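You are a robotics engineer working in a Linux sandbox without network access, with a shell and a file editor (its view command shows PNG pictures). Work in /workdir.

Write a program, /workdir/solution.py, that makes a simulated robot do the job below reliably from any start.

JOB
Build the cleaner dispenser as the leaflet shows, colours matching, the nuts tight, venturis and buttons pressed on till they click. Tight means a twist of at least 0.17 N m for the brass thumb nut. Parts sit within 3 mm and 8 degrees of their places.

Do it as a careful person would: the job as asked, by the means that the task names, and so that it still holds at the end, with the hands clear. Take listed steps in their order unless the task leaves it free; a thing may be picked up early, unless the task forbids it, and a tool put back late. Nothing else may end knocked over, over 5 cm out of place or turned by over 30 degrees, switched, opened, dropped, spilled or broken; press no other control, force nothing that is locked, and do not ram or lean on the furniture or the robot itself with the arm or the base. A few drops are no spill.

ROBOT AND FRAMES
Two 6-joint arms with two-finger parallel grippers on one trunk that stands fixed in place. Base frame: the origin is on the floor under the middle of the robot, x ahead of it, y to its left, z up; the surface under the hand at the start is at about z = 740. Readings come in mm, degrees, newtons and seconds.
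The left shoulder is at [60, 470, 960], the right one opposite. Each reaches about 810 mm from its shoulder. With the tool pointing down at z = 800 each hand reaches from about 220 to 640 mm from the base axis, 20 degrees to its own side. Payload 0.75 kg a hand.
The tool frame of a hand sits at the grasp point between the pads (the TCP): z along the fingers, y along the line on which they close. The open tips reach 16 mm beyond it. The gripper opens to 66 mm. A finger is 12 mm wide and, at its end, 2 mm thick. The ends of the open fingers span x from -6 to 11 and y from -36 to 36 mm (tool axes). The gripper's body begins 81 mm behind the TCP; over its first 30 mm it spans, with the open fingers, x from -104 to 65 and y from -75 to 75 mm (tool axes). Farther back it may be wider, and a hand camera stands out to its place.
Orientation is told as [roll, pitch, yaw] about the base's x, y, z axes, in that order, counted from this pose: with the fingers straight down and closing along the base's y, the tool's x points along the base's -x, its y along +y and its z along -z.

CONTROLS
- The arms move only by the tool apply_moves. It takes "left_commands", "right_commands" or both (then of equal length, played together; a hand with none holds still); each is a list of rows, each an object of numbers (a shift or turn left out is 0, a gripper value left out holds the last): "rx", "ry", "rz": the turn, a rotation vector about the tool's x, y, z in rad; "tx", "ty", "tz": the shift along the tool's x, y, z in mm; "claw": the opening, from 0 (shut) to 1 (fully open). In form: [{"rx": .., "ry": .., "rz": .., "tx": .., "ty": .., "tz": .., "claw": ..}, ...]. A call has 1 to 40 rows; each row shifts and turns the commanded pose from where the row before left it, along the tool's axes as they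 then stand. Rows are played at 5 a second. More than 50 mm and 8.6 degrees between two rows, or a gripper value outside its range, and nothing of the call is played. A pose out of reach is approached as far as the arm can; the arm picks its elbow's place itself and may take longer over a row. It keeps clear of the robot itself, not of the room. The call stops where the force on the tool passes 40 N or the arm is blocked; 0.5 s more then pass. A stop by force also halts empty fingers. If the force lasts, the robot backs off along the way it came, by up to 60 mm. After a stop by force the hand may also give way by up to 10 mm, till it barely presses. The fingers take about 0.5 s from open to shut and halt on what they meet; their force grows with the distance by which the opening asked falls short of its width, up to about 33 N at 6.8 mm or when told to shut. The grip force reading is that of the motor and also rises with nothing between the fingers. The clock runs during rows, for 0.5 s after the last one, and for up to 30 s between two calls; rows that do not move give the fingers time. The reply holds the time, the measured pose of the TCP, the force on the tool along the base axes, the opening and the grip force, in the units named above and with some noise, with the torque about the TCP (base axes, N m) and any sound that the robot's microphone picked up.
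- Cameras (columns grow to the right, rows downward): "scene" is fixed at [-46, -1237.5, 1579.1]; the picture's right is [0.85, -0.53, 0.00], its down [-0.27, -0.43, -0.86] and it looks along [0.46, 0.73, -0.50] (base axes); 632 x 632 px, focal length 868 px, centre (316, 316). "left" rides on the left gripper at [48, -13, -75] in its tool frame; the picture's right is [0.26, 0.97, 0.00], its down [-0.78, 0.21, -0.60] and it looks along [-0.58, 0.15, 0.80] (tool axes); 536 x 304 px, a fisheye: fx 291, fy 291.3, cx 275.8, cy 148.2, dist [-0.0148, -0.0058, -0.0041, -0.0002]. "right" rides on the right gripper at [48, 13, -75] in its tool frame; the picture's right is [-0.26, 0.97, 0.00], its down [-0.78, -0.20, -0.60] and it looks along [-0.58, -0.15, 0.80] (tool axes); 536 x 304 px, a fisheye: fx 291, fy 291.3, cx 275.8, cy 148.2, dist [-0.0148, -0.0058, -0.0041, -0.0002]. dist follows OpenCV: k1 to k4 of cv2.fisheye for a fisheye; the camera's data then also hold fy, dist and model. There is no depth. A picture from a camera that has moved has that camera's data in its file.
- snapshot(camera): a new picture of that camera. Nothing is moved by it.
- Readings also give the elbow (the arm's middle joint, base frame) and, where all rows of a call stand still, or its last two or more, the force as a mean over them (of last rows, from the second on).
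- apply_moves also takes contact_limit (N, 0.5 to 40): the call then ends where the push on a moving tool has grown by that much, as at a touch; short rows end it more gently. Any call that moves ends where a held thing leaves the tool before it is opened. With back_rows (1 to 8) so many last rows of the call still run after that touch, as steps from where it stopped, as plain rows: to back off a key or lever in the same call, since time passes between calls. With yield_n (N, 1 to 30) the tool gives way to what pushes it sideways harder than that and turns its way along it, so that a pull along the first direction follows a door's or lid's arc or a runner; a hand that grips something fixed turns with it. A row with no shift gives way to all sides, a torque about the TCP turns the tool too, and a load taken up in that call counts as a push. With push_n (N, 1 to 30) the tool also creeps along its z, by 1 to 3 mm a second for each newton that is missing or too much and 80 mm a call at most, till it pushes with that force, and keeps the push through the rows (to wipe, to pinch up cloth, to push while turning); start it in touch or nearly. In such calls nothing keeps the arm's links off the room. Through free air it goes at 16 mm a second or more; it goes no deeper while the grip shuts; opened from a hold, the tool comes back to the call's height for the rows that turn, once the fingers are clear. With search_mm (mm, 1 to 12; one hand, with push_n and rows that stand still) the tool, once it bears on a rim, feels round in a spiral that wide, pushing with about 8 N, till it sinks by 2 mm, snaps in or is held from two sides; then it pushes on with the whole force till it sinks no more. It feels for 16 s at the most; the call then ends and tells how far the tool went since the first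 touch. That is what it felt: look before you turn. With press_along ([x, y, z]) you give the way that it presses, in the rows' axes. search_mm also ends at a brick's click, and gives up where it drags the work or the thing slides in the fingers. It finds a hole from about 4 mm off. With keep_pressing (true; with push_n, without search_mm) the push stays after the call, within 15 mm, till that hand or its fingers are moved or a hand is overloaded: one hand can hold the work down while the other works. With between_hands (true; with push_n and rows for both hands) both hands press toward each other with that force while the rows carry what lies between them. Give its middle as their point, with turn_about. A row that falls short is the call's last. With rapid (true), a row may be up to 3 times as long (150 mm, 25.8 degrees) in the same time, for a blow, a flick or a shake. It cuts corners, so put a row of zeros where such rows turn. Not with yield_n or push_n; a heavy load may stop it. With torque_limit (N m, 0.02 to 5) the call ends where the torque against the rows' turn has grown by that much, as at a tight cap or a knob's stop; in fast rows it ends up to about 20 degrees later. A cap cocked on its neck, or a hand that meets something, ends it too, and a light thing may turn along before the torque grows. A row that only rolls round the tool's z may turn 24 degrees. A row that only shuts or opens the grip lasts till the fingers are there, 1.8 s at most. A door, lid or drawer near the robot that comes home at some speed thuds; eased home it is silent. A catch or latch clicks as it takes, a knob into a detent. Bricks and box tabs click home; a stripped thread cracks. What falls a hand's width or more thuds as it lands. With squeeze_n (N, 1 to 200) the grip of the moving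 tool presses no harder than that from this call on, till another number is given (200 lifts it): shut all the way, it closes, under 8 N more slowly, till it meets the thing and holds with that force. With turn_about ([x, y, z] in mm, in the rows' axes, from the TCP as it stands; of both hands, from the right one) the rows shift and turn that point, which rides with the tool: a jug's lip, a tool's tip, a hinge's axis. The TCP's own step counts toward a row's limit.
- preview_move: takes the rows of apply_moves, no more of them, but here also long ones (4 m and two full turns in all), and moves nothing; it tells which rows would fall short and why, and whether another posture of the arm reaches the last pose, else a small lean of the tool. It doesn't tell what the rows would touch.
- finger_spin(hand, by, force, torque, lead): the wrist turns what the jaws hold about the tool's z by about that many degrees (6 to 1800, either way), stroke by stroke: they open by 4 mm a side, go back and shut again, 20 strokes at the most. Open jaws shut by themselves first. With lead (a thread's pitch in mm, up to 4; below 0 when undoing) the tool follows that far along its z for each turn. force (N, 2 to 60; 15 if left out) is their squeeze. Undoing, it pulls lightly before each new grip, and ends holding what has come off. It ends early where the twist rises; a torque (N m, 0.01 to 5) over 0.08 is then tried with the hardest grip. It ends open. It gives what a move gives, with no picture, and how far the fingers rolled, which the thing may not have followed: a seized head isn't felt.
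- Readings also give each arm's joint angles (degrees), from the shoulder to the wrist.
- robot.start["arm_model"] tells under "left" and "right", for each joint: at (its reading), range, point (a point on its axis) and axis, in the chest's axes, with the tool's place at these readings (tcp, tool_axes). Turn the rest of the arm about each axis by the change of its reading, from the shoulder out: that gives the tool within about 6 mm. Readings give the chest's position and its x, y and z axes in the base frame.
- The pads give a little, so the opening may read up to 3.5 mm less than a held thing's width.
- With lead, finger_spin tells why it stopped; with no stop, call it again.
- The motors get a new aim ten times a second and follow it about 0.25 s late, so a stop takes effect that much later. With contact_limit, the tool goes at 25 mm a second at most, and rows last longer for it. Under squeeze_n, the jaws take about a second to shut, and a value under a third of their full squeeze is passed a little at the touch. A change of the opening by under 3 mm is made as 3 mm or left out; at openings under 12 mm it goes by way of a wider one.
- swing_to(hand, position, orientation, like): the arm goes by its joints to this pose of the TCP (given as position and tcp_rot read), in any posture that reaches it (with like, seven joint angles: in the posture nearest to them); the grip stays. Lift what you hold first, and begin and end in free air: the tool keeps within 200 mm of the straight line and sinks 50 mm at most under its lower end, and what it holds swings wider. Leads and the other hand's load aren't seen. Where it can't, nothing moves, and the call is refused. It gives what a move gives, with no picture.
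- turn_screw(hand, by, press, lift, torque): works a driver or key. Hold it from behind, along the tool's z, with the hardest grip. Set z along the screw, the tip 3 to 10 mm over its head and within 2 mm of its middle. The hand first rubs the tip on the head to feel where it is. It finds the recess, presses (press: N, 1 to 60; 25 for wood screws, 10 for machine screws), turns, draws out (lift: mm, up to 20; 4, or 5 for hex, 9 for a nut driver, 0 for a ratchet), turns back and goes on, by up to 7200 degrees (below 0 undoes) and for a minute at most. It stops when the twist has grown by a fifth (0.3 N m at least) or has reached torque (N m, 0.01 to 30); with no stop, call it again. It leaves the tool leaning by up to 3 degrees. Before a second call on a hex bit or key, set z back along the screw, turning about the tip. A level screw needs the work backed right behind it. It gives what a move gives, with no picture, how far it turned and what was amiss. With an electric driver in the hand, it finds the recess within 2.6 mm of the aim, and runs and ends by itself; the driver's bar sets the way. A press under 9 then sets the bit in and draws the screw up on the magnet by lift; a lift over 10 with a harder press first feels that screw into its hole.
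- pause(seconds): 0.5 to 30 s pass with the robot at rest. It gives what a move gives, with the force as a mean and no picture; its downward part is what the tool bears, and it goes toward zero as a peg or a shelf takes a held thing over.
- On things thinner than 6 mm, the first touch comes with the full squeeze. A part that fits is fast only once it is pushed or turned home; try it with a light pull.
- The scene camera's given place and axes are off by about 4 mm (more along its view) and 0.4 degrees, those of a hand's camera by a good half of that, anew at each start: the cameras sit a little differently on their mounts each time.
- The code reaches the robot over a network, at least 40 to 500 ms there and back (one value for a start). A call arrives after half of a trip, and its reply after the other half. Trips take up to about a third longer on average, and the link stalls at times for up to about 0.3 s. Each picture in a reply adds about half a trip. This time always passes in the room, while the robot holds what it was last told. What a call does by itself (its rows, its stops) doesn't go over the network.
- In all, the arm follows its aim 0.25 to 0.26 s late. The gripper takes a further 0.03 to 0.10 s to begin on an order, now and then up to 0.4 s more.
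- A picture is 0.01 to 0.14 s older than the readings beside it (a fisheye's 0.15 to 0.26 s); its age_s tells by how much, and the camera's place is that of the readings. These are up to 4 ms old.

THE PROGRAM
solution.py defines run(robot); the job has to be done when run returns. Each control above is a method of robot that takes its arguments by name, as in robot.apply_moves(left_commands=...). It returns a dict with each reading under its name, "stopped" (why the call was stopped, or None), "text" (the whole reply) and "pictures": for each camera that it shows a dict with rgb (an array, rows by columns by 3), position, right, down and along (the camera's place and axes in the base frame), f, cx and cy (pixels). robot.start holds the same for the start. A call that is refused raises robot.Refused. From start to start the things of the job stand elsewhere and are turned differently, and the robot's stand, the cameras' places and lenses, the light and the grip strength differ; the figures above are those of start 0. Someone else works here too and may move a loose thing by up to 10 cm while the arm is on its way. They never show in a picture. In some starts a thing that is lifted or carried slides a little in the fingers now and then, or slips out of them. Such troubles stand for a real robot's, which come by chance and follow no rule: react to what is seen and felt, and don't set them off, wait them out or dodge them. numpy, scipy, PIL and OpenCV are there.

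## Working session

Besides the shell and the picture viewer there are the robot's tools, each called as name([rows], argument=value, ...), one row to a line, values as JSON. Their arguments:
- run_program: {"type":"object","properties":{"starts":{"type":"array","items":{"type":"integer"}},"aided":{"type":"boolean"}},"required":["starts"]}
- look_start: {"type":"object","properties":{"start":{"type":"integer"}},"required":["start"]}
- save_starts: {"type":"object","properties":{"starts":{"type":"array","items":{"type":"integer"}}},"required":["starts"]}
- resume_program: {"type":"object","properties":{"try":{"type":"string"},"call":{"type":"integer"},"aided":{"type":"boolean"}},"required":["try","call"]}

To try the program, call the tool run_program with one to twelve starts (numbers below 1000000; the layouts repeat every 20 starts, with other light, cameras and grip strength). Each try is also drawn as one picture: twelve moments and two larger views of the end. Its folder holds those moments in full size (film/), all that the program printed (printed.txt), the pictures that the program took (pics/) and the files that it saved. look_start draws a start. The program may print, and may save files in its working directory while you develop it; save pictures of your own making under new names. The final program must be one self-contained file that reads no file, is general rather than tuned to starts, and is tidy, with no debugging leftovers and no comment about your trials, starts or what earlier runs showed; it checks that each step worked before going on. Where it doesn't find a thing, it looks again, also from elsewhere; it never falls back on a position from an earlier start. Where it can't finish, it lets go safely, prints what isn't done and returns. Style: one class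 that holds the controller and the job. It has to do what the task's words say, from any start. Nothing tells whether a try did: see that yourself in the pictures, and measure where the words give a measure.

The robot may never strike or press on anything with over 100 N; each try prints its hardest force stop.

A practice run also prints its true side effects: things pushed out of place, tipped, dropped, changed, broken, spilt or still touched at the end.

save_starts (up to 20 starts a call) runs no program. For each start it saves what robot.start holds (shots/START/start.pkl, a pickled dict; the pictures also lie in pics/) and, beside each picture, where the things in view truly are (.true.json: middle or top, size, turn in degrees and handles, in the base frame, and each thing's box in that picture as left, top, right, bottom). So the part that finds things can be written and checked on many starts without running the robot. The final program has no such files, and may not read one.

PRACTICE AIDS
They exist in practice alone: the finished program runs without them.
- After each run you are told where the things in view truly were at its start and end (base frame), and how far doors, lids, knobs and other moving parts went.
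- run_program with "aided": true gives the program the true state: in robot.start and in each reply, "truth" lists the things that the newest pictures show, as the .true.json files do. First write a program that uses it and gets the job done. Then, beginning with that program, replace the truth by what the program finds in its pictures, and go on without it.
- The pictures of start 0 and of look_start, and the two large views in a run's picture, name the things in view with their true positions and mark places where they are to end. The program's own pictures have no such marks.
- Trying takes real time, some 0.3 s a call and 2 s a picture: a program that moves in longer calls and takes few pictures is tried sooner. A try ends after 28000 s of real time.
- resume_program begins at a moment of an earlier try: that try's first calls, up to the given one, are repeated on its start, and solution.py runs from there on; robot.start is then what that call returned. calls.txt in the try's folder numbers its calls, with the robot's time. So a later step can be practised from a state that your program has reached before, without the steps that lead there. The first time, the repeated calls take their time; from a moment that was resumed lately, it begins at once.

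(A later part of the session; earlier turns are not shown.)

```bash
cd /workdir; cat src/f_sense.py src/g_plan.py
```

```text
    # ------------------------------------------------------------ keeping track

    def known(self):
        return [thing for thing in self.things if thing.frame is not None]

    def place_of(self, thing):
        """The pose of a thing, or of the tool of an arm, in the base frame."""
        if thing is None:
            return np.eye(4)
        return self.tool(thing) if hasattr(thing, "hand") else self.place_of(thing.holder) @ thing.frame

    def slopes_of(self, thing):
        """How a thing or a tool moves in the base frame with each of the unknowns."""
        slopes = np.zeros((6, len(self.doubt)))
        if thing is None:
            return slopes
        own = slopes[:, thing.slot:]
        if hasattr(thing, "hand"):
            _, axes, points = links(thing, thing.angles + thing.offsets)
            own[:, OFFSETS] = np.vstack([np.cross(points, axes).T, axes.T])
            own[:, STAND], own[:, PLAY] = adjoint(shift(*thing.shoulder)), adjoint(self.tool(thing))
            return slopes
        own[:, :6] = adjoint(self.place_of(thing.holder) @ shift(*thing.frame[:3, 3]))
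        return slopes + self.slopes_of(thing.holder)

    def camera(self, arm):
        return self.tool(arm) @ arm.mount

    def put_down(self, thing, holder, frame, spread, about=None):
        """Notes where a thing is on its holder, and how unsure that is (mm and degrees, about a point)."""
        thing.holder, thing.frame = holder, frame
        own = slice(thing.slot, thing.slot + 6)
        lever = adjoint(shift(*(np.zeros(3) if about is None else about - frame[:3, 3])))
        self.doubt[own] = self.doubt[:, own] = 0
        self.doubt[own, own] = lever @ variances(spread) @ lever.T

    def lose(self, thing):
        if thing.frame is not None:
            thing.last, thing.holder, thing.frame = self.place_of(thing)[:3, 3], None, None

    def loosen(self, thing, spread):
        own = slice(thing.slot, thing.slot + 6)
        self.doubt[own, own] += variances(spread)

    def correct(self, change):
        for arm in self.arms:
            own = change[arm.slot:]
            arm.offsets = arm.offsets + own[OFFSETS]
            arm.stand = shift(*arm.shoulder) @ twist_pose(own[STAND]) @ shift(*-arm.shoulder) @ arm.stand
            arm.mount, arm.play = arm.mount @ twist_pose(own[MOUNT]), arm.play @ twist_pose(own[PLAY])
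        for thing in self.known():
            own = change[thing.slot:]
            thing.frame = pose(turn(own[3:6]) @ thing.frame[:3, :3], thing.frame[:3, 3] + own[:3])

    def absorb(self, slopes, prior, result, keep_doubt=False):
        """Takes a fitted outline into the estimate of the arms and the things."""
        shared = self.doubt @ slopes.T
        self.correct(shared @ np.linalg.solve(prior, result.twist))
        if not keep_doubt:
            self.doubt -= shared @ np.linalg.solve(np.eye(6) + result.information @ prior, result.information) @ shared.T
            self.doubt = (self.doubt + self.doubt.T) / 2

    # ------------------------------------------------------------ looking

    def look(self, arm):
        """A picture of the hand's camera, its fingers masked and its colours balanced on the table's."""
        view = make_view(self.call("snapshot", camera=arm.hand)["pictures"][arm.hand])
        view.arm, view.hidden = arm, finger_mask(view, inverse(arm.mount), arm.opening)
        pixels = np.mgrid[8:view.size[0] - 8:12, 8:view.size[1] - 8:12].reshape(2, -1).T.astype(float)
        ground = self.on_level(view, pixels, TABLE)
        bare = is_shown(view, pixels) & (render(view, self.bodies(view), pixels, UP)[1] < 0) & on_table(ground)
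        if bare.sum() > 40:
            arm.balance = np.median(tone(colours_at(view.rgb, pixels[bare])), 0) - tone(np.array(COLOURS["table"]))
        view.balance = arm.balance
        view.paints = paints_in(view)
        return view

    def on_level(self, view, pixels, height):
        """Where the sight lines of pixels meet a level plane."""
        camera = self.camera(view.arm)
        lines = sight_lines(view, pixels) @ camera[:3, :3].T
        return camera[:3, 3] + lines * (camera[2, 3] - height) / np.maximum(-lines[..., 2:], 1e-3)

    def bodies(self, view):
        from_base = inverse(self.camera(view.arm))
        return [(thing.solid, from_base @ self.place_of(thing)) for thing in self.known()]

    def sight_slopes(self, view, thing):
        """How a thing moves before the camera with each of the unknowns."""
        slopes = adjoint(inverse(self.camera(view.arm))) @ (self.slopes_of(thing) - self.slopes_of(view.arm))
        slopes[:, view.arm.slot:][:, MOUNT] -= np.eye(6)
        return slopes

    def match(self, view, thing):
        """Fits a thing's outline in a picture, near where it is thought to be."""
        number = [other is thing for other in self.known()].index(True)
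        bodies, slopes = self.bodies(view), self.sight_slopes(view, thing)
        lever = adjoint(bodies[number][1] @ shift(*thing.solid.middle))
        prior = slopes @ self.doubt @ slopes.T + lever @ variances(PICTURE_NOISE) @ lever.T
        group = [number] + [k for k, other in enumerate(self.known()) if other.holder is thing and other.fitted]
        result = fit(view, bodies, group, self.camera(view.arm)[2, :3], prior)
        if result is None or result.surprise > 40:
            return None
        result.slopes, result.prior = slopes, prior
        result.moved = np.linalg.norm(np.linalg.solve(lever, result.twist) * [1, 1, 1, 200, 200, 200])
        return result

    def measure(self, view, thing, least=0.4, support=9):
        """Learns from a thing's outline in a picture. Gives the fit, or None if it was not seen."""
        for first in (True, False):
            result = self.match(view, thing)
            if result is None or result.quality < least or result.support < support:
                return None
            again = first and result.moved > 6
            self.absorb(result.slopes, result.prior, result, keep_doubt=again)
            if not again:
                return result

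    def remeasure(self, view, thing, spread):
        """Measures a thing that may have shifted by about so much; it is taken to have only where that fits better."""
        stayed, doubt = self.match(view, thing), self.doubt.copy()
        self.loosen(thing, spread)
        shifted = self.match(view, thing)
        if shifted is None or shifted.quality < (1.15 * stayed.quality + 0.02 if stayed else 0.4):
            self.doubt = doubt
        return self.measure(view, thing)

    def measure_fingers(self, view):
        """Learns from the fingers' outline how the camera sits on the hand."""
        arm, hidden = view.arm, view.hidden
        slopes = np.zeros((6, len(self.doubt)))
        slopes[:, arm.slot:][:, MOUNT] = -np.eye(6)
        prior = slopes @ self.doubt @ slopes.T + variances([0.1] * 3 + [0.03] * 3)
        view.hidden = np.zeros_like(hidden)
        result = fit_outline(view, lambda move: finger_edges(view, move @ inverse(arm.mount), arm.opening), prior)
        if result is not None and result.quality > 0.4:
            self.absorb(slopes, prior, result)
        view.hidden = finger_mask(view, inverse(arm.mount), arm.opening)
        return result

    # ------------------------------------------------------------ finding

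    def spot_chassis(self, view):
        """Tries the chassis on each pair of its coloured labels or rings."""
        marks = {colour: [middle for _, middle in blobs_in(view.paints[colour] & ~view.hidden, 15)] for _, colour, _ in CHANNELS}
        from_base, guesses = inverse(self.camera(view.arm)), []
        for (start, first, _), (end, second, _) in combinations(CHANNELS, 2):
            for ends, (row, height) in product(product(marks[first], marks[second]), ((LABEL_ROW, PLATE_TOP), (VALVE_ROW, VALVE_TOP))):
                a, b = self.on_level(view, np.array(ends), TABLE + height)
                if abs(np.linalg.norm(b - a) / (end - start) - 1) < 0.2 and on_table(a):
                    frame = standing(*(a + b)[:2] / 2, heading(b - a)) @ shift(-(start + end) / 2, -row, 0)
                    mask = (silhouette(view, self.chassis.solid, from_base @ frame) > 0) & ~view.hidden
                    guesses.append(((mask & view.paints["steel"]).sum() / (mask.sum() + 1000), frame))
        before = self.chassis.frame, self.doubt.copy()
        for _, frame in sorted(guesses, key=lambda guess: -guess[0])[:3]:
            self.put_down(self.chassis, None, frame, [15, 15, 0.1, 0.05, 0.05, 5])
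            if self.measure(view, self.chassis, 0.55, 80):
                return True
        self.chassis.frame, self.doubt = before
        return False

    def find_chassis(self, arm):
        """Finds the chassis afresh, looking first where it last was."""
        near = (530, 0, TABLE) if self.chassis.frame is None else carry(self.chassis.frame, [0, -20, 0])
        for point, angles in [(near, (0, 0, 0)), (near, (10, 30, 0)), (near, (10, -30, 0))] + list(self.survey_spots(arm)):
            view = self.look_at(arm, point, 320, *angles)
            self.measure_fingers(view)
            if self.spot_chassis(view):
                return
        raise RuntimeError("the chassis is not to be seen")

    def covered(self, view, things, paint=None):
        from_base = inverse(self.camera(view.arm))
        return sum((silhouette(view, thing.solid, from_base @ self.place_of(thing), paint) for thing in things),
                   np.zeros(view.hidden.shape)) > 0

    def lay_on_blob(self, view, thing, rest, blob, middle, unsure):
        """The pose in which a resting thing's silhouette best fills a patch of its colour, and how well (0 to 1)."""
        from_base = inverse(self.camera(view.arm))
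        centre = carry(rest, thing.solid.middle)

        def lay(pixel, yaw):
            frame = standing(*self.on_level(view, pixel, TABLE + centre[2])[:2], yaw) @ shift(-centre[0], -centre[1], 0) @ rest
            return frame, silhouette(view, thing.solid, from_base @ frame)

        if not 0.3 < blob.sum() / (lay(middle, 45)[1].sum() + 1) < 3 or not on_table(lay(middle, 0)[0][:3, 3]):
            return None, 0.0
        evidence = np.where(blob, 1, np.where(unsure, 0, -1)).astype(np.float32)
        period = 180 if thing.kind in ("cover", "rack") else 360
        yaws = [0] if thing.kind in ROUND_KINDS and abs(rest[2, 2]) > 0.5 else np.arange(0, period, period / 24)
        for step in (period / 72, period / 216, 0):
            tries = [best_overlap(evidence, lay(middle, yaw)[1]) + (yaw,) for yaw in yaws]
            move, _, yaw = max(tries, key=lambda one: one[1])
            middle, yaws = middle + move, [yaw] if len(yaws) == 1 else yaw + step * np.arange(-1, 2)
        frame, mask = lay(middle, yaw)
        shown = (mask > 0) & (blob | ~unsure)
        whole = is_shown(view, project(view, carry(from_base @ frame, thing.solid.skin)), 0).mean()
        return frame, (shown & blob).sum() / (shown | blob).sum() * min(1.0, whole / 0.8, shown.sum() / (0.6 * mask.sum() + 1))

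    def spot_parts(self, view, tumbled):
        """Looks for the missing things in the patches of their colours that nothing known accounts for."""
        for colour in dict.fromkeys(thing.colour for thing in self.things[1:] if thing.frame is None):
            paint, known = paint_of(colour), self.known()
            taken = view.hidden | grown(self.covered(view, known, paint), 3)
            unsure = taken | self.covered(view, known) | sum(view.paints[name] for name in HUES if name != paint).astype(bool)
            rivals = {thing.kind: thing for thing in self.things[1:] if paint_of(thing.colour) == paint}.values()
            for blob, middle in blobs_in(view.paints[colour] & ~taken, 40):
                guesses = [self.lay_on_blob(view, thing, shift(0, 0, 3 * (thing.kind == "tip")), blob, middle, unsure) + (thing,)
                           for thing in rivals if paint != "plain" or thing.colour == colour]
                if tumbled and max(guess[1] for guess in guesses) < 0.8:
                    guesses += [self.lay_on_blob(view, thing, rest, blob, middle, unsure) + (thing,)
                                for _, _, thing in guesses for rest in TUMBLED.get(thing.kind, [])]
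                guesses = [(self.outline_quality(view, thing, frame) * overlap * (1.15 if frame[2, 2] > 0.5 else 1), frame, thing)
                           for frame, overlap, thing in guesses if overlap > 0.55]
                if guesses:
                    _, frame, like = max(guesses, key=lambda guess: guess[0])
                    self.adopt(view, like.kind, paint, frame)

    def outline_quality(self, view, thing, frame):
        seen = inverse(self.camera(view.arm)) @ frame
        lever = adjoint(inverse(self.camera(view.arm)) @ shift(*carry(frame, thing.solid.middle)))
        prior = lever @ variances(table_spread(thing, frame)) @ lever.T
        result = fit(view, [(thing.solid, seen)] + self.bodies(view), [0], self.camera(view.arm)[2, :3], prior)
        return result.quality if result else 0.0

    def adopt(self, view, kind, paint, frame):
        for thing in self.things:
            if thing.frame is None and thing.kind == kind and paint_of(thing.colour) == paint:
                self.put_down(thing, None, frame, table_spread(thing, frame), carry(frame, thing.solid.middle))
                if not self.measure(view, thing, 0.5):
                    thing.frame = None
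                return

    def share_shown(self, view, thing):
        """The share of a thing's place in a picture that has its colour; not a number if too little of it is in sight."""
        others = [other for other in self.known() if other is not thing and other is not thing.holder and other.kind != "rack"]
        due = self.covered(view, [thing])
        free = due & ~view.hidden & ~self.covered(view, others)
        return view.paints[thing.colour][free].mean() if free.sum() > max(50, 0.4 * due.sum()) else np.nan

    def review(self, view, *measured, needed=False):
        """Forgets the loose things that are gone, measures the given ones and looks for those that are missing."""
        for thing in self.known():
            if thing.holder is None and thing is not self.chassis and self.share_shown(view, thing) < 0.2:
                self.lose(thing)
        for thing in measured:
            if thing.frame is not None and not self.measure(view, thing) and needed:
                self.lose(thing)
        self.spot_parts(view, self.upset)

    def look_at(self, arm, point, distance, *angles):
        self.travel(arm, viewpoint(arm, np.asarray(point, float), distance, *angles), None if arm.held else FULL_OPENING)
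        return self.look(arm)

    def survey_spots(self, arm):
        """Points of an arm's side of the table to look at, and how to turn the hand; later rounds look from elsewhere."""
        spots = [(420, 170), (580, 200), (640, 330), (470, 330)] if arm.side > 0 else [(400, -270), (560, -270), (640, -420), (480, -440)]
        for angles in ((0, 0, 0), (15, 35, 0), (15, -35, 0)):
            for x, y in spots + [(330, 0), (520, 0), (280, 250 * arm.side)] * any(angles):
                yield (x, y, TABLE), angles

    def calibrate(self, arm, views):
        """Learns from the chassis and the fingers how an arm and its camera truly stand."""
        self.take_turn(arm)
        for distance, tilt, swerve, spin in views:
            view = self.look_at(arm, carry(self.chassis.frame, 20 * UP), distance, tilt, swerve * arm.side, spin)
            self.measure_fingers(view)
            if not self.measure(view, self.chassis, 0.5, 60) and not self.spot_chassis(view):
                self.find_chassis(arm)

    def survey(self, arm, wanted, at_least=0):
        """Looks over an arm's side of the table till the wanted things are found."""
        for number, (point, angles) in enumerate(self.survey_spots(arm)):
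            if number >= at_least and all(thing.frame is not None for thing in wanted):
                return
            self.upset |= number > 10
            self.review(self.look_at(arm, point, 280, *angles), *[thing for thing in self.known() if thing.holder is None])
    # ------------------------------------------------------------ planning

    def obstacles(self, without=()):
        """The surface points of what lies about, and the middle and size of each thing."""
        things = [thing for thing in self.known() if not hasattr(thing.holder, "hand") and not any(thing is other for other in without)]
        return [(carry(self.place_of(thing), thing.solid.skin), carry(self.place_of(thing), thing.solid.middle), thing.solid.extent)
                for thing in things]

    def gaps(self, tool, opening, obstacles, load=None):
        """How near the hand, with its load, comes to the table and to each obstacle."""
        gaps, from_base = [lowest_point(tool, opening) - TABLE], inverse(tool)
        for points, middle, extent in obstacles:
            if np.linalg.norm(middle - tool[:3, 3]) < extent + 170:
                points = carry(from_base, points)
                gaps.append(hand_gap(points, opening))
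                if load is not None:
                    gaps.append(box_gap(carry(inverse(load.frame), points), load.solid))
        return np.array(gaps)

    def pose_cost(self, arm, tool, width, obstacles):
        """How awkward and how tight a pose is for gripping or letting go."""
        cost = strain(arm, tool)
        if cost < np.inf:
            gaps = self.gaps(tool, room_for(width), obstacles)
            cost += np.inf if gaps.min() < 0.4 else (np.maximum(6 - gaps, 0) ** 2).sum() / 5
        return cost

    def best_release(self, arm, thing, frame, goal, width, obstacles):
        """The cost and the turn with which a thing, held like this, is best put in a place."""
        return min(((self.pose_cost(arm, place @ inverse(frame), width, obstacles), place) for place in alike(thing, goal)),
                   key=lambda option: option[0])

    def choose_grasp(self, arm, thing, goal, most_tilt=60, without=()):
        """The best grasp for taking a thing to a goal, or None."""
        here, now, later = self.place_of(thing), self.obstacles(without), self.obstacles((thing, *without))
        releases, best = {}, None
        for number, grasp in enumerate(grasps_of(thing.kind)):
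            if grasp.tilt > most_tilt or strain(arm, here @ grasp.frame) + grasp.cost >= (best.cost if best else np.inf):
                continue
            key = grasp.tilt if thing.kind in ROUND_KINDS else number
            if key not in releases:
                releases[key] = self.best_release(arm, thing, inverse(grasp.frame), goal, grasp.width, later)[0]
            grasp.cost += releases[key] + self.pose_cost(arm, here @ grasp.frame, grasp.width, now)
            if grasp.cost < (best.cost if best else np.inf):
                best = grasp
        return best

    def choose_arm(self, thing, goal):
        """The arm with the best grasp, and that grasp."""
        options = [(arm, self.choose_grasp(arm, thing, goal)) for arm in self.arms]
        return min(options, key=lambda option: option[1].cost if option[1] else np.inf)

    def free_places(self, arm, thing, avoid, target=None):
        """Places on the table for a thing, clear of the others and of some points, the roomiest and nearest first."""
        here = self.place_of(thing)
        points = np.vstack([points for points, _, _ in self.obstacles([thing])] + [avoid])
        spots = np.mgrid[230:640:15, -600:420:15].reshape(2, -1).T
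        yaw = -90.0 if thing.kind in ("venturi", "cover") else 0.0
        outline = carry(standing(0, 0, yaw), thing.solid.skin)[::7, :2]
        room = cKDTree(points[:, :2]).query(spots[:, None] + outline, distance_upper_bound=60)[0].min(1)
        away = np.linalg.norm(spots - arm.shoulder[:2], axis=1)
        cost = np.linalg.norm(spots - (here[:2, 3] if target is None else target), axis=1) / 6 - np.minimum(room, 45)
        usable = np.flatnonzero((room > 18) & (away > 300) & (away < REACH - 20))
        return [standing(*spots[k], yaw) for k in usable[cost[usable].argsort()][:12]]
```

```bash
cd /workdir; cat src/h_handle.py src/i_job.py src/j_fit.py
```

```text
    # ------------------------------------------------------------ handling

    def insist(self, stopped):
        if stopped:
            raise RuntimeError(stopped)

    def persist(self, step, *arguments):
        """Does a step, taking it up again after each setback."""
        for tries_left in range(7, -1, -1):
            try:
                return step(*arguments)
            except RuntimeError as setback:
                print(f"setback: {setback}")
                self.recover()
                if not tries_left:
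                    raise

    def recover(self):
        """Notes what has slipped from the fingers and lifts the hands off the work."""
        for arm in self.arms:
            if arm.held and arm.opening < arm.grasp.width - 5:
                self.lose(arm.held)
                arm.held, self.upset = None, True
            tool = self.tool(arm)
            if tool[2, 3] < TABLE + 110:
                self.glide(arm, shift(0, 0, 25) @ tool, step=15)

    def travel(self, arm, goal, opening=None):
        """Goes up, across and down to a pose, only as high as the things on the way ask for."""
        start, obstacles, load = self.tool(arm), self.obstacles(), arm.held
        width = max(arm.opening, opening or 0)
        angles = self.angles_for(arm, goal, upright_angles(arm, goal))
        corners = [start, goal]
        if abs(angles[5] - arm.angles[5]) > np.radians(120):
            corners.insert(1, links(arm, (angles + arm.angles) / 2 + arm.offsets)[0])
        for level in range(25, 130, 20) if load else (115,):
            raised_corners = []
            for tool in corners:
                low = min(lowest_point(tool, width), carry(tool @ load.frame, load.solid.skin)[:, 2].min() if load else np.inf)
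                raised_corners.append(shift(0, 0, max(0.0, TABLE + level - low)) @ tool)
            path = [tool for ends in zip(raised_corners, raised_corners[1:]) for tool in between(*ends, 15, 6)]
            if all(self.gaps(tool, width, obstacles, load).min() > 14 for tool in path):
                break
        waypoints = [tool for tool in raised_corners if not any(np.allclose(tool, end) for end in (start, goal))]
        self.insist(self.glide(arm, *waypoints, goal, rest=2, opening=opening))

    def approach(self, arm, goal, at, opening=None):
        """Travels to a pose in free air, and learns there how the joints lag."""
        self.travel(arm, self.lead_in(arm, goal, at), opening)
        self.insist(self.settle(arm, goal, learning=0.85))

    def park(self, arm):
        self.travel(arm, pose(leaning(-20 * arm.side, 0), [320, 430 * arm.side, 950]), FULL_OPENING)

    def arm_for(self, thing):
        return self.left if thing.kind in LEFT_HAND_KINDS else self.right

    def take_turn(self, arm):
        """Sends the other arm out of the way."""
        other = self.arms[arm is self.left]
        if self.tool(other)[1, 3] * other.side < 400 or self.tool(other)[2, 3] < 900:
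            self.park(other)

    def seek(self, thing):
        """Looks for a missing thing around where it last was, and then all over the table."""
        arm = self.arm_for(thing)
        for distance, angles in ((230, (0, 0, 0)), (320, (10, 30, 0)), (320, (10, -30, 0))):
            if thing.frame is None and thing.last is not None:
                self.take_turn(arm)
                self.review(self.look_at(arm, np.r_[thing.last[:2], TABLE], distance, *angles))
        for looker in (arm, self.arms[arm is self.left]):
            if thing.frame is None:
                self.take_turn(looker)
                self.survey(looker, [thing])
        if thing.frame is None:
            raise RuntimeError(f"a {thing.kind} is not to be found")

    def pick(self, arm, thing, grasp):
        """Takes a thing after a last look at it."""
        expected = self.place_of(thing)
        self.approach(arm, hover_over(expected @ grasp.frame), PAD, room_for(grasp.width))
        self.loosen(thing, table_spread(thing, expected) * np.array([0.5, 0.5, 0, 0.5, 0.5, 0.4]))
        self.review(self.look(arm), thing, needed=True)
        if thing.frame is None or np.linalg.norm(pose_twist(inverse(expected) @ self.place_of(thing)) * [1, 1, 1, 50, 50, 50]) > 12:
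            raise RuntimeError(f"the {thing.kind} is not where it was")
        self.align(arm, self.place_of(thing) @ grasp.frame, PAD, 0.8 if thing.kind == "nut" else 1.5)
        frame = inverse(self.tool(arm)) @ self.place_of(thing)
        self.set_fingers(arm, 0)
        if not -4.5 < arm.opening - grasp.width < 2:
            self.set_fingers(arm, room_for(grasp.width))
            self.lose(thing)
            raise RuntimeError(f"the fingers did not close on the {thing.kind}")
        point = carry(frame, grasp.point)
        across = frame[:3, :3] @ grasp.frame[:3, 1] if grasp.flat else unit([0, 1, 0] - frame[1, 2] * frame[:3, 2])
        axes = turn(np.cross(across, [0, 1, 0])) @ frame[:3, :3]
        arm.held, arm.grasp = thing, grasp
        spin = 2.5 if thing.kind not in ROUND_KINDS and not grasp.flat else 0.4
        self.put_down(thing, arm, pose(axes, point * [1, 0, 1] - axes @ grasp.point), [0.8, 0.25, 0.8, spin, 2, spin], point)

    def let_go(self, arm, holder, frame, spread):
        """Opens the fingers, notes where the thing should now be and lifts the hand off it."""
        thing, arm.held = arm.held, None
        self.put_down(thing, holder, frame, spread, carry(frame, thing.solid.middle))
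        self.set_fingers(arm, room_for(arm.grasp.width))
        self.lift_off(arm)

    def lift_off(self, arm):
        tool = self.tool(arm)
        self.glide(arm, shift(0, 0, 12) @ tool, hover_over(tool), step=15, rest=2)

    def inspect(self, arm):
        """Looks at how the held thing sits, which may have slid."""
        view = self.look(arm)
        self.remeasure(view, arm.held, [3, 0.3, 3, 1, 8, 1])
        return view

    def set_down(self, arm, place):
        """Puts the held thing on the table."""
        thing = arm.held
        place = self.best_release(arm, thing, thing.frame, place, arm.grasp.width, self.obstacles())[1]
        self.travel(arm, shift(0, 0, 22) @ place @ inverse(thing.frame))
        self.inspect(arm)
        goal = shift(0, 0, -0.5) @ place @ inverse(thing.frame)
        self.insist(self.glide(arm, self.lead_in(arm, goal, PAD)))
        self.settle(arm, goal)
        frame = levelled(self.place_of(thing))
        self.let_go(arm, None, frame, table_spread(thing, frame))
        self.review(self.look(arm), thing)

    def move_aside(self, arm, thing, avoid, target=None):
        for place in self.free_places(arm, thing, avoid, target):
            grasp = self.choose_grasp(arm, thing, place)
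            if grasp:
                self.pick(arm, thing, grasp)
                return self.set_down(arm, place)
        raise RuntimeError(f"no way to move the {thing.kind}")

    # ------------------------------------------------------------ making room

    def swept(self, thing, goal):
        """The points that a thing passes over on its way to a goal."""
        start = self.place_of(thing)
        change = wrap(heading(goal[:3, 0]) - heading(start[:3, 0]))
        return np.vstack([carry(standing(*start[:2, 3] + share * (goal - start)[:2, 3], heading(start[:3, 0]) + share * change),
                                thing.solid.skin[::3]) for share in np.linspace(0, 1, 12)])

    def in_the_way(self, zone, margin, mover):
        tree = cKDTree(zone[:, :2])
        return [thing for thing in self.known() if thing.holder is None and thing.kind not in ("chassis", "rack") and thing is not mover
                and tree.query(carry(thing.frame, thing.solid.skin)[:, :2])[0].min() < margin]

    def clear_way(self, mover, goal, margin):
        """Puts aside whatever a thing would meet on its way to a goal."""
        zone = self.swept(mover, goal)
        while True:
            for thing in self.things:
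                self.seek(thing)
            blockers = self.in_the_way(zone, margin, mover)
            if not blockers:
                return
            thing = min(blockers, key=lambda blocker: blocker.frame[0, 3])
            self.take_turn(self.arm_for(thing))
            self.move_aside(self.arm_for(thing), thing, zone)

    def draw_chassis_near(self):
        """Drags the chassis by a valve to where both arms reach it from above."""
        chassis = self.chassis
        for _ in range(5):
            askew = wrap(heading(chassis.frame[:3, 0]) + 90)
            goal = standing(BUILD_PLACE[0] + min(abs(askew), 25) / 3, BUILD_PLACE[1], np.clip(askew, -10, 10) - 90)
            if np.linalg.norm((goal - chassis.frame)[:2, 3]) < 13 and abs(askew) < 25:
                return
            self.clear_way(chassis, goal, 16)
            arm, grasp = self.choose_arm(chassis, goal)
            self.take_turn(arm)
            self.travel(arm, shift(0, 0, 15) @ hover_over(chassis.frame @ grasp.frame), room_for(grasp.width))
            if self.measure(self.look(arm), chassis):
                self.drag_chassis(arm, grasp, goal)
            self.find_chassis(arm)
        raise RuntimeError("the chassis does not come to its place")

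    def drag_chassis(self, arm, grasp, goal):
        """Pulls the chassis to its place by the middle valve, or a short way toward it by another."""
        self.insist(self.glide(arm, self.lead_in(arm, self.chassis.frame @ grasp.frame, PAD)))
        self.settle(arm, self.chassis.frame @ grasp.frame)
        self.set_fingers(arm, 0)
        grip = inverse(self.chassis.frame) @ self.tool(arm)
        if grasp.point[0]:
            goal = shift(*60 * unit((goal - self.chassis.frame)[:3, 3])) @ self.chassis.frame
        for _ in range(3):
            way = (goal @ grip - self.tool(arm))[:3, 3] * [1, 1, 0]
            if np.linalg.norm(way) < 6 or self.glide(arm, goal @ grip, step=15, force=DRAG_FORCE * unit(way), rest=3):
                break
        self.chassis.frame = levelled(self.tool(arm) @ inverse(grip))
        self.relax(arm)
        self.set_fingers(arm, room_for(grasp.width))

    def draw_cover_near(self):
        """Rakes the cover in with the open fingers till it can be taken from above."""
        arm, cover = self.right, self.cover
        for _ in range(4):
            self.lose(cover)
            self.seek(cover)
            outward = (cover.frame[:3, 3] - arm.shoulder) * [1, 1, 0]
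            if np.linalg.norm(outward) < REACH - 8:
                return self.clear_way(cover, cover.frame, 12)
            across = cover.frame[:3, 1] * np.sign(cover.frame[:3, 1] @ outward)
            pull = np.linalg.norm(outward) - REACH + 20
            self.clear_way(cover, shift(*-pull * across) @ cover.frame, 18)
            self.take_turn(arm)
            self.rake(arm, across, pull)
        raise RuntimeError("the cover does not come within reach")

    def rake(self, arm, across, pull):
        cover = self.cover

        def behind(gap, tilt):
            return pose(leaning(heading(across), tilt), cover.frame[:3, 3] + (cover.solid.high[1] + gap) * across + 7 * UP) @ shift(*-FINGERTIP)

        tilt = min(range(8, 60, 2), key=lambda tilt: strain(arm, behind(24, tilt)))
        touching = 5 + 7 * np.tan(np.radians(tilt + 11))
        self.approach(arm, raised(arm, behind(touching + 8, tilt), 30, FINGERTIP), FINGERTIP, FULL_OPENING)
        self.loosen(cover, [1.5, 1.5, 0, 0, 0, 1])
        self.review(self.look(arm), cover, needed=True)
        if cover.frame is None:
            raise RuntimeError("the cover is not where it was")
        self.align(arm, behind(touching + 8, tilt), FINGERTIP, 2.5)
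        self.glide(arm, behind(touching - pull, tilt), step=10, rest=3)
        tool = self.tool(arm)
        cover.frame = shift(*across * (across @ (tool - behind(touching, tilt))[:3, 3])) @ cover.frame
        self.glide(arm, shift(*8 * across + 25 * UP) @ tool, step=10)

    def get_ready(self):
        for arm in self.arms:
            self.relax(arm)
            self.park(arm)
        self.find_chassis(self.left)
        for arm in self.arms:
            self.calibrate(arm, CALIBRATION_VIEWS)
            self.survey(arm, [thing for thing in self.things if self.arm_for(thing) is arm], 3)

    # ------------------------------------------------------------ fitting

    def off_seat(self, thing, seat):
        """Where a thing is, counted from its seat on the chassis."""
        return inverse(self.chassis.frame @ seat) @ self.place_of(thing)

    def over_seat(self, arm, seat, height):
        """The pose of the tool with the held thing so high over its seat."""
        thing = arm.held
        level = min(height, SEATS["cover"][1] - 4 - seat[2, 3] if thing is self.cover else 0)
        return raised(arm, self.chassis.frame @ seat @ shift(0, 0, level) @ inverse(thing.frame), height - level, thing.frame[:3, 3])

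    def check_chassis(self, view):
        if not self.remeasure(view, self.chassis, [6, 6, 0, 0, 0, 2]):
            self.find_chassis(view.arm)
            raise RuntimeError("the chassis has moved")

    def offer(self, arm, seat, sinks=2.5):
        """Lets the held thing down, feeling around if need be, till it has entered its place. Gives the seat, turned to suit."""
        thing = arm.held
        entry = SEATS[thing.kind][1] - seat[2, 3]
        seat = inverse(self.chassis.frame) @ self.best_release(
            arm, thing, thing.frame, self.chassis.frame @ seat, arm.grasp.width, self.obstacles())[1]
        self.approach(arm, self.over_seat(arm, seat, entry + 9), thing.frame[:3, 3])
        for aside in TRIAL_SHIFTS:
            self.check_chassis(self.inspect(arm))
            trial = shift(*aside, 0) @ seat
            self.align(arm, self.over_seat(arm, trial, entry + 3), thing.frame[:3, 3], 0.7)
            self.insist(self.settle(arm, self.over_seat(arm, trial, entry - 6)))
            if self.off_seat(thing, seat)[2, 3] < entry - sinks:
                return seat
            self.glide(arm, shift(0, 0, 10) @ self.tool(arm), step=6)
        raise RuntimeError(f"the {thing.kind} does not enter its place")

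    def lower(self, arm, seat, clearance=0.0):
        """Lets the held thing down to its seat, shaking it where it catches."""
        for aside in ((0, 0), (2, 0), (-2, 0), (0, 3), (0, -3), (0, 0)):
            self.insist(self.settle(arm, self.over_seat(arm, shift(*aside, 0) @ seat, clearance - 1.5)))
            if self.off_seat(arm.held, seat)[2, 3] < clearance + 2:
                return
        raise RuntimeError(f"the {arm.held.kind} does not go down")

    def press_home(self, arm):
        """Presses down, harder and harder, till it clicks."""
        angles = arm.angles
        for force in PRESSING_FORCES[:3] if arm.held else PRESSING_FORCES:
            if self.has_clicked() or self.swing(arm, pressing_aim(arm, angles, force)):
                break

    def press_on_top(self, thing):
        """Presses on a part with the fingertips of the handier arm."""
        height, opening, azimuths = PRESS_POINTS[thing.kind]
        obstacles = self.obstacles([thing])

        def touch(azimuth, tilt, above):
            return levelled(self.place_of(thing), self.place_of(thing)[2, 3] + height + above) @ pose(leaning(azimuth, tilt), [0, 0, 0]) @ shift(*-FINGERTIP)

        cost, arm, way = min(((self.pose_cost(arm, touch(*way, 0), opening - 13, obstacles) + way[1] / 2, arm, way)
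                              for arm in self.arms for way in product(azimuths, range(0, 25, 4))), key=lambda option: option[0])
        if cost == np.inf:
            raise RuntimeError(f"no way to press the {thing.kind}")
        self.take_turn(arm)
        self.approach(arm, raised(arm, touch(*way, 0), 25, FINGERTIP), FINGERTIP, opening)
        view = self.look(arm)
        self.check_chassis(view)
        self.measure(view, thing)
        self.align(arm, raised(arm, touch(*way, 0), 14, FINGERTIP), FINGERTIP, 1.0)
        self.insist(self.settle(arm, raised(arm, touch(*way, 0), -3, FINGERTIP)))
        self.press_home(arm)
        self.relax(arm)
        self.lift_off(arm)

    def has_clicked(self):
        return any(word in line for line in self.heard.splitlines() if line.startswith("heard") for word in ("snap", "click"))

    def leave_seated(self, arm, seat):
        """Lets go of a thing on its seat and looks whether it sits there."""
        thing = arm.held
        self.relax(arm)
        self.let_go(arm, self.chassis, seat, [0.7, 0.7, 0.5, 1, 1, 0.1 if thing.kind in ROUND_KINDS else 1])
        if thing.kind == "piston":
            thing.solid = make_solid(pieces_of("seated piston", thing.colour))
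        view = self.look(arm)
        self.measure(view, self.chassis)
        seen = self.share_shown(view, thing) > 0.6 if thing.kind == "piston" else self.remeasure(view, thing, [2, 2, 5, 6, 6, 0])
        off = self.off_seat(thing, seat)
        if not seen or np.linalg.norm(off[:3, 3]) > 2.5 or angle_between(off[:3, 2], UP) > 6:
            raise RuntimeError(f"the {thing.kind} does not sit in its place")

    def fetch(self, arm, kind, colour, seat):
        """Takes up the handiest loose part of a kind."""
        if arm.held:
            return
        self.take_turn(arm)
        loose = [thing for thing in self.things if thing.kind == kind and colour in (None, thing.colour) and not thing.fitted]
        for thing in loose:
            self.seek(thing)
        options = [(thing, self.choose_grasp(arm, thing, self.chassis.frame @ seat, 0 if kind == "nut" else 60)) for thing in loose]
        thing, grasp = min(options, key=lambda option: option[1].cost if option[1] else np.inf)
        if grasp is None:
            raise RuntimeError(f"no way to take the {kind}")
        self.pick(arm, thing, grasp)

    def seat_for(self, kind, x):
        if kind == "tip":
            venturi = min((thing for thing in self.things if thing.kind == "venturi"), key=lambda thing: abs(thing.frame[0, 3] - x))
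            return shift(*carry(venturi.frame, [0, 0, 32])[:2], SEATS[kind][0])
        return shift(x, VENTURI_ROW if kind == "venturi" else VALVE_ROW, SEATS[kind][0])

    def install(self, kind, colour, x):
        arm, seat = self.left if kind in LEFT_HAND_KINDS else self.right, self.seat_for(kind, x)
        self.fetch(arm, kind, colour, seat)
        self.heard = ""
        thing, seat = arm.held, self.offer(arm, seat)
        self.lower(arm, seat)
        if kind in PRESS_POINTS and arm.grasp.tilt < 10:
            self.press_home(arm)
        self.leave_seated(arm, seat)
        for _ in range(3):
            if kind in PRESS_POINTS and not self.has_clicked():
                self.press_on_top(thing)
        thing.fitted = True
```

```bash
cd /workdir; cat my/dev.py; echo ------; cat solution.py; echo ------; cat my/ed.py my/v.py my/view.py my/mock.py
```

```text
"""dev harness: logging, checkpoints, truth comparison"""
from v import *
import traceback,copy
class Proxy:
    def __init__(s,robot,n=0): s._r=robot; s.n=n; s.start=robot.start; s.Refused=robot.Refused; s.truth={}; s.t=0
    def __getattr__(s,name):
        f=getattr(s._r,name)
        def g(**k):
            s.n+=1; r=f(**k); s.t=r.get('time',s.t); s.last=r
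            if r.get('truth'): s.truth=r['truth']
            return r
        return g
def r1(x): return np.round(np.asarray(x,float),1).tolist()
def ps(F): return r1(np.r_[F[:3,3],heading(F[:3,0]),angle_between(F[:3,2],UP)])
class Dev(Assembler):
    pics=None; verbose=1
    def log(s,*a): print(f'[{s.robot.n} {s.robot.t:.0f}s]',*a,flush=True)
    def call(s,control,**k):
        r=super().call(control,**k)
        odd=[l for l in r['text'].split('\n') if any(w in l.lower() for w in('snap ','click','sound','thud','crack','stopped','left the','reach','heard','sank','roll','twist'))]
        if odd or r['stopped']: s.log(control,'|',r['stopped'],'|',' / '.join(odd)[:400])
        if control=='snapshot': s._p=r['pictures'][k['camera']]
        return r
    def look(s,arm):
        v=super().look(arm); v.rec=dict(s._p,cam=arm.hand,tag=str(s.robot.n),C=s.camera(arm),mount=arm.mount,opening=arm.opening,balance=v.balance,angles=arm.angles,fits=[],things=[(t.kind,t.colour,s.place_of(t)) for t in s.known()]); s.pics.append(v.rec); return v
    def measure(s,view,thing,*a):
        b=s.place_of(thing); bt=s.tool(view.arm); r=super().measure(view,thing,*a)
        if r: view.rec['fits'].append((r.edges.pixel,r.trust)); view.rec['C']=s.camera(view.arm)
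        if s.verbose>1: 
            c=lambda T,F:carry(inverse(T)@F,thing.solid.middle)
            s.log('  see',len(s.pics)-1,thing.kind,thing.colour,None if r is None else (round(r.quality,2),round(r.support),round(r.surprise,1)),'d(tool)',r1(c(s.tool(view.arm),s.place_of(thing))-c(bt,b)))
        return r
    def pick(s,arm,thing,grasp):
        s.log('pick',arm.hand,thing.kind,thing.colour,ps(s.place_of(thing)),'tilt',grasp.tilt,'w',grasp.width,'cost',round(grasp.cost,1)); super().pick(arm,thing,grasp); s.log('  held',arm.opening,'pt',r1(carry(thing.frame,grasp.point)))
    def drag_chassis(s,arm,g,goal):
        s.log('drag',arm.hand,g.tilt,g.point[0],ps(s.chassis.frame)); super().drag_chassis(arm,g,goal); s.log('  dragged',ps(s.chassis.frame))
    def find_chassis(s,arm): super().find_chassis(arm); s.log('  found',ps(s.chassis.frame))
    def set_down(s,arm,place): s.log('set_down',ps(place)); t=arm.held; super().set_down(arm,place); s.log('  lies',t.frame is not None and ps(t.frame))
    _seat=None
    def rel(s,t):
        o=s.off_seat(t,s._seat); q=s._seat[:3,:3]
        return r1(np.r_[q@o[:3,3],np.degrees(q@pose_twist(o)[3:])])
    def over_seat(s,arm,seat,h):
        if s._seat is None or abs(s._seat[2,3]-seat[2,3])>.1 or np.linalg.norm((s._seat-seat)[:2,3])>6 or np.abs(s._seat-seat)[:3,:3].max()>.01: s._seat=seat
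        return super().over_seat(arm,seat,h)
    def settle(s,arm,goal,learning=0.0):
        a0=arm.angles; want=s.angles_for(arm,goal,a0); r=super().settle(arm,goal,learning); d=lambda x:np.degrees(x).round(2)
        if s.verbose>2: print('      trav',d(want-a0),'miss',d(arm.angles-want),'lag',d(arm.lag))
        if s.verbose>1: s.log('    settle miss',r1(-s.miss(arm,goal,PAD)),*(('rel',s.rel(arm.held)) if arm.held and s._seat is not None else ()))
        return r
    def swing(s,arm,aim,**k):
        r=super().swing(arm,aim,**k)
        if s._pressing: s.log('    press',r1(s.tool(arm)[:3,3]-s._p0),s.robot.last[arm.hand+'_contact_force'])
        return r
    _pressing=False
    def press_home(s,arm):
        s._pressing=True; s._p0=s.tool(arm)[:3,3]
        try: return super().press_home(arm)
        finally: s._pressing=False
    def leave_seated(s,arm,seat):
        t=arm.held; s._seat=seat; s.log('  leaving',s.rel(t))
        try: super().leave_seated(arm,seat)
        finally: s.log('  left',t.kind,t.colour,t.frame is not None and s.rel(t)); s._seat=None
    def save(s,name):
        st={k:v for k,v in vars(s).items() if k not in('robot','pics','_p')}
        pickle.dump((s.robot.n,st),open(f'ck_{name}.pkl','wb')); s.log('CHECKPOINT',name)
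    def truth(s,*kinds):
        for t in s.robot.truth if isinstance(s.robot.truth,list) else []:
            if any(k in t['name'] for k in kinds): print('     T',t['name'],t['centre'],t.get('foot_top_z'),t.get('yaw'),t.get('tilt'))
def begin(robot,ck=None,cls=Dev):
    if ck is None: J=cls(Proxy(robot))
    else:
        n,st=pickle.load(open(rundir(ck[0])+f'/ck_{ck[1]}.pkl','rb')); J=cls.__new__(cls); J.__dict__.update(st); J.robot=Proxy(robot,n)
        for t in J.things: t.solid=make_solid(pieces_of('seated piston' if t.kind=='piston' and t.fitted else t.kind,t.colour)); t.__dict__.setdefault('last',None)
    J.pics=[]; return J
def guarded(J,f):
    t0=time.time()
    try: f()
    except Exception: traceback.print_exc(file=sys.stdout)
    J.log('real',round(time.time()-t0),'cpu',round(time.process_time()))
    pickle.dump(dict(pics=J.pics,start=J.robot.start),open('dev.pkl','wb'))
------
import sys; sys.path.insert(0,'/workdir/my')
from dev import *
def run(robot):
    J=begin(robot,(30,'nut_on')); J.verbose=2
    def f():
        arm=J.right; t=arm.held; seat=J._seat; print(np.degrees(arm.limits),np.degrees(arm.angles))
        for h in (5,0,-3):
            J.settle(arm,J.over_seat(arm,seat,h))
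        J.check_chassis(J.inspect(arm)); J.log(J.rel(t))
        def state(tag):
            L=J.robot.last; J.log(tag,'roll',r1(np.degrees(arm.angles[5])),'lead',np.degrees(arm.aim-arm.angles)[5].round(2),'tool',r1((inverse(J.chassis.frame@shift(110,47,46))@J.tool(arm))[:3,3]),L['right_torque'],L['right_contact_force'],arm.opening,L['right_gripper_force'])
        def roll(deg,force=0):
            a=base.copy(); a[5]=np.radians(deg); J.swing(arm,aim_for(arm,a,0,(0,0,-force))); state('roll')
        base=J.angles_for(arm,J.over_seat(arm,seat,J.rel(t)[2]),arm.angles); base=J.angles_for(arm,levelled(J.tool(arm),J.tool(arm)[2,3])@pose(np.diag([1.,-1,-1]),[0,0,0]),arm.angles)
        J.set_fingers(arm,0,squeeze_n=10); state('grip')
        for d in np.arange(np.degrees(arm.angles[5])+50,165,50): roll(d,3)
        for k in range(4):
            J.set_fingers(arm,32); roll(-150)
            v=J.look(arm)
            if k==0: arm.held=None; J.put_down(t,J.chassis,seat@shift(0,0,3),[.3,.3,3,.3,.3,.1])
            J.measure(v,J.chassis); J.loosen(t,[0,0,1,0,0,0]); J.measure(v,t); J.log('nut',J.rel(t))
            J.set_fingers(arm,0); state('grip')
            for d in range(-100,151,50):
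                roll(d,3)
                if np.degrees(arm.aim-arm.angles)[5]>2.5: J.set_fingers(arm,32); v=J.look(arm);J.measure(v,J.chassis); J.loosen(t,[0,0,1,0,0,0]); J.measure(v,t); J.log('nut',J.rel(t)); return
    guarded(J,f)
------
def sub(p,a,b):
    p='/workdir/'+p; s=open(p).read(); assert s.count(a)==1,(p,a,s.count(a)); open(p,'w').write(s.replace(a,b))
import os; os.environ['OMP_NUM_THREADS']='1'; os.environ['OPENBLAS_NUM_THREADS']='1'
import glob,pickle,sys,time,json
for _f in sorted(glob.glob('/workdir/src/[a-d]_*.py')): exec(compile(open(_f).read(),_f,'exec'))
_cls=''.join(open(_f).read() for _f in sorted(glob.glob('/workdir/src/[e-y]_*.py')))
open('/workdir/my/_cls.py','w').write(_cls) if not os.path.exists('/workdir/my/_cls.py') or open('/workdir/my/_cls.py').read()!=_cls else None
exec(compile(_cls,'/workdir/my/_cls.py','exec'))
from view import sheet
np.set_printoptions(precision=2,suppress=True,linewidth=200)
def rundir(run): return glob.glob(f'/workdir/runs/{int(run):03d}_*')[0]
def load(run): return pickle.load(open(rundir(run)+'/dev.pkl','rb'))
def draw(p,view,r,s=2,crop=None):
    im=cv2.resize(np.ascontiguousarray(p['rgb']),None,fx=s,fy=s,interpolation=cv2.INTER_CUBIC)
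    for rr in (r if isinstance(r,list) else [r]):
        if rr is None: continue
        for u,t in zip(rr.edges.pixel,rr.trust):
            c=np.round((u+.5)*s-.5).astype(int); cv2.circle(im,tuple(map(int,c)),1,(0,255,0) if t>.5 else (255,0,255),-1)
    return im
import sys,pickle,numpy as np,cv2
from PIL import Image
def sheet(ims,cols,scale=1,name='my/a.png',labels=None):
    ims=[cv2.resize(np.ascontiguousarray(i),None,fx=scale,fy=scale,interpolation=cv2.INTER_CUBIC) for i in ims]
    H=max(i.shape[0] for i in ims);W=max(i.shape[1] for i in ims)
    rows=(len(ims)+cols-1)//cols; o=np.zeros((rows*H,cols*W,3),np.uint8)
    for k,i in enumerate(ims):
        if labels: cv2.putText(i,str(labels[k]),(4,14),0,.5,(255,255,0),1,cv2.LINE_AA)
        o[k//cols*H:k//cols*H+i.shape[0],k%cols*W:k%cols*W+i.shape[1]]=i
    Image.fromarray(o).save(name if name.startswith('/') else '/workdir/'+name)
if __name__=='__main__':
    # RUN "[idx]" cols scale [crop] [nofit]
    import glob
    D=pickle.load(open(glob.glob(f'/workdir/runs/{int(sys.argv[1]):03d}_*')[0]+'/dev.pkl','rb'))['pics']
    ix=[i%len(D) for i in eval(sys.argv[2]) if i<len(D)]; s=float(sys.argv[4]); ims=[]
    for i in ix:
        im=cv2.resize(np.ascontiguousarray(D[i]['rgb']),None,fx=s,fy=s,interpolation=cv2.INTER_CUBIC)
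        if 'nofit' not in sys.argv:
            for px,tr in D[i].get('fits',[]):
                for u,t in zip(px,tr): cv2.circle(im,tuple(map(int,np.round((u+.5)*s-.5))),0 if s<1.5 else 1,(0,255,0) if t>.5 else (255,0,255),-1)
        if 'crop' in sys.argv: im=im[:int(200*s),int(160*s):int(390*s)]
        ims.append(im)
    sheet(ims,int(sys.argv[3]),1,labels=[f"{i} {D[i].get('tag','')}" for i in ix])
"""planner check over the 20 layouts, no simulation"""
from dev import *
from truth import truth
KIND={'chassis':'chassis','cover':'cover','venturi':'venturi','piston':'piston','tip':'tip','spring':'spring','button':'button'}
def layout(i,cls=Dev):
    S=pickle.load(open(f'/workdir/shots/{i}/start.pkl','rb')); J=cls(SimpleNamespace(start=S,n=0,t=0))
    for t in truth(i):
        w=t['name'].split(); kind=w[-1]; F=standing(*t['centre'][:2],t['yaw'],743 if kind=='tip' else 740)
        F=F@shift(8,-2,0) if kind=='chassis' else F@shift(0,7,0) if kind=='venturi' else F
        for th in J.things:
            if th.kind==kind and th.frame is None and (th.colour==w[0] or w[0] not in HUES): th.frame=F; break
    tips=[t for t in J.known() if t.kind=='tip']
    if len(tips)==3: J.rack.frame=standing(*np.mean([t.frame[:2,3] for t in tips],0),heading(tips[0].frame[:3,0]))
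    return J
```

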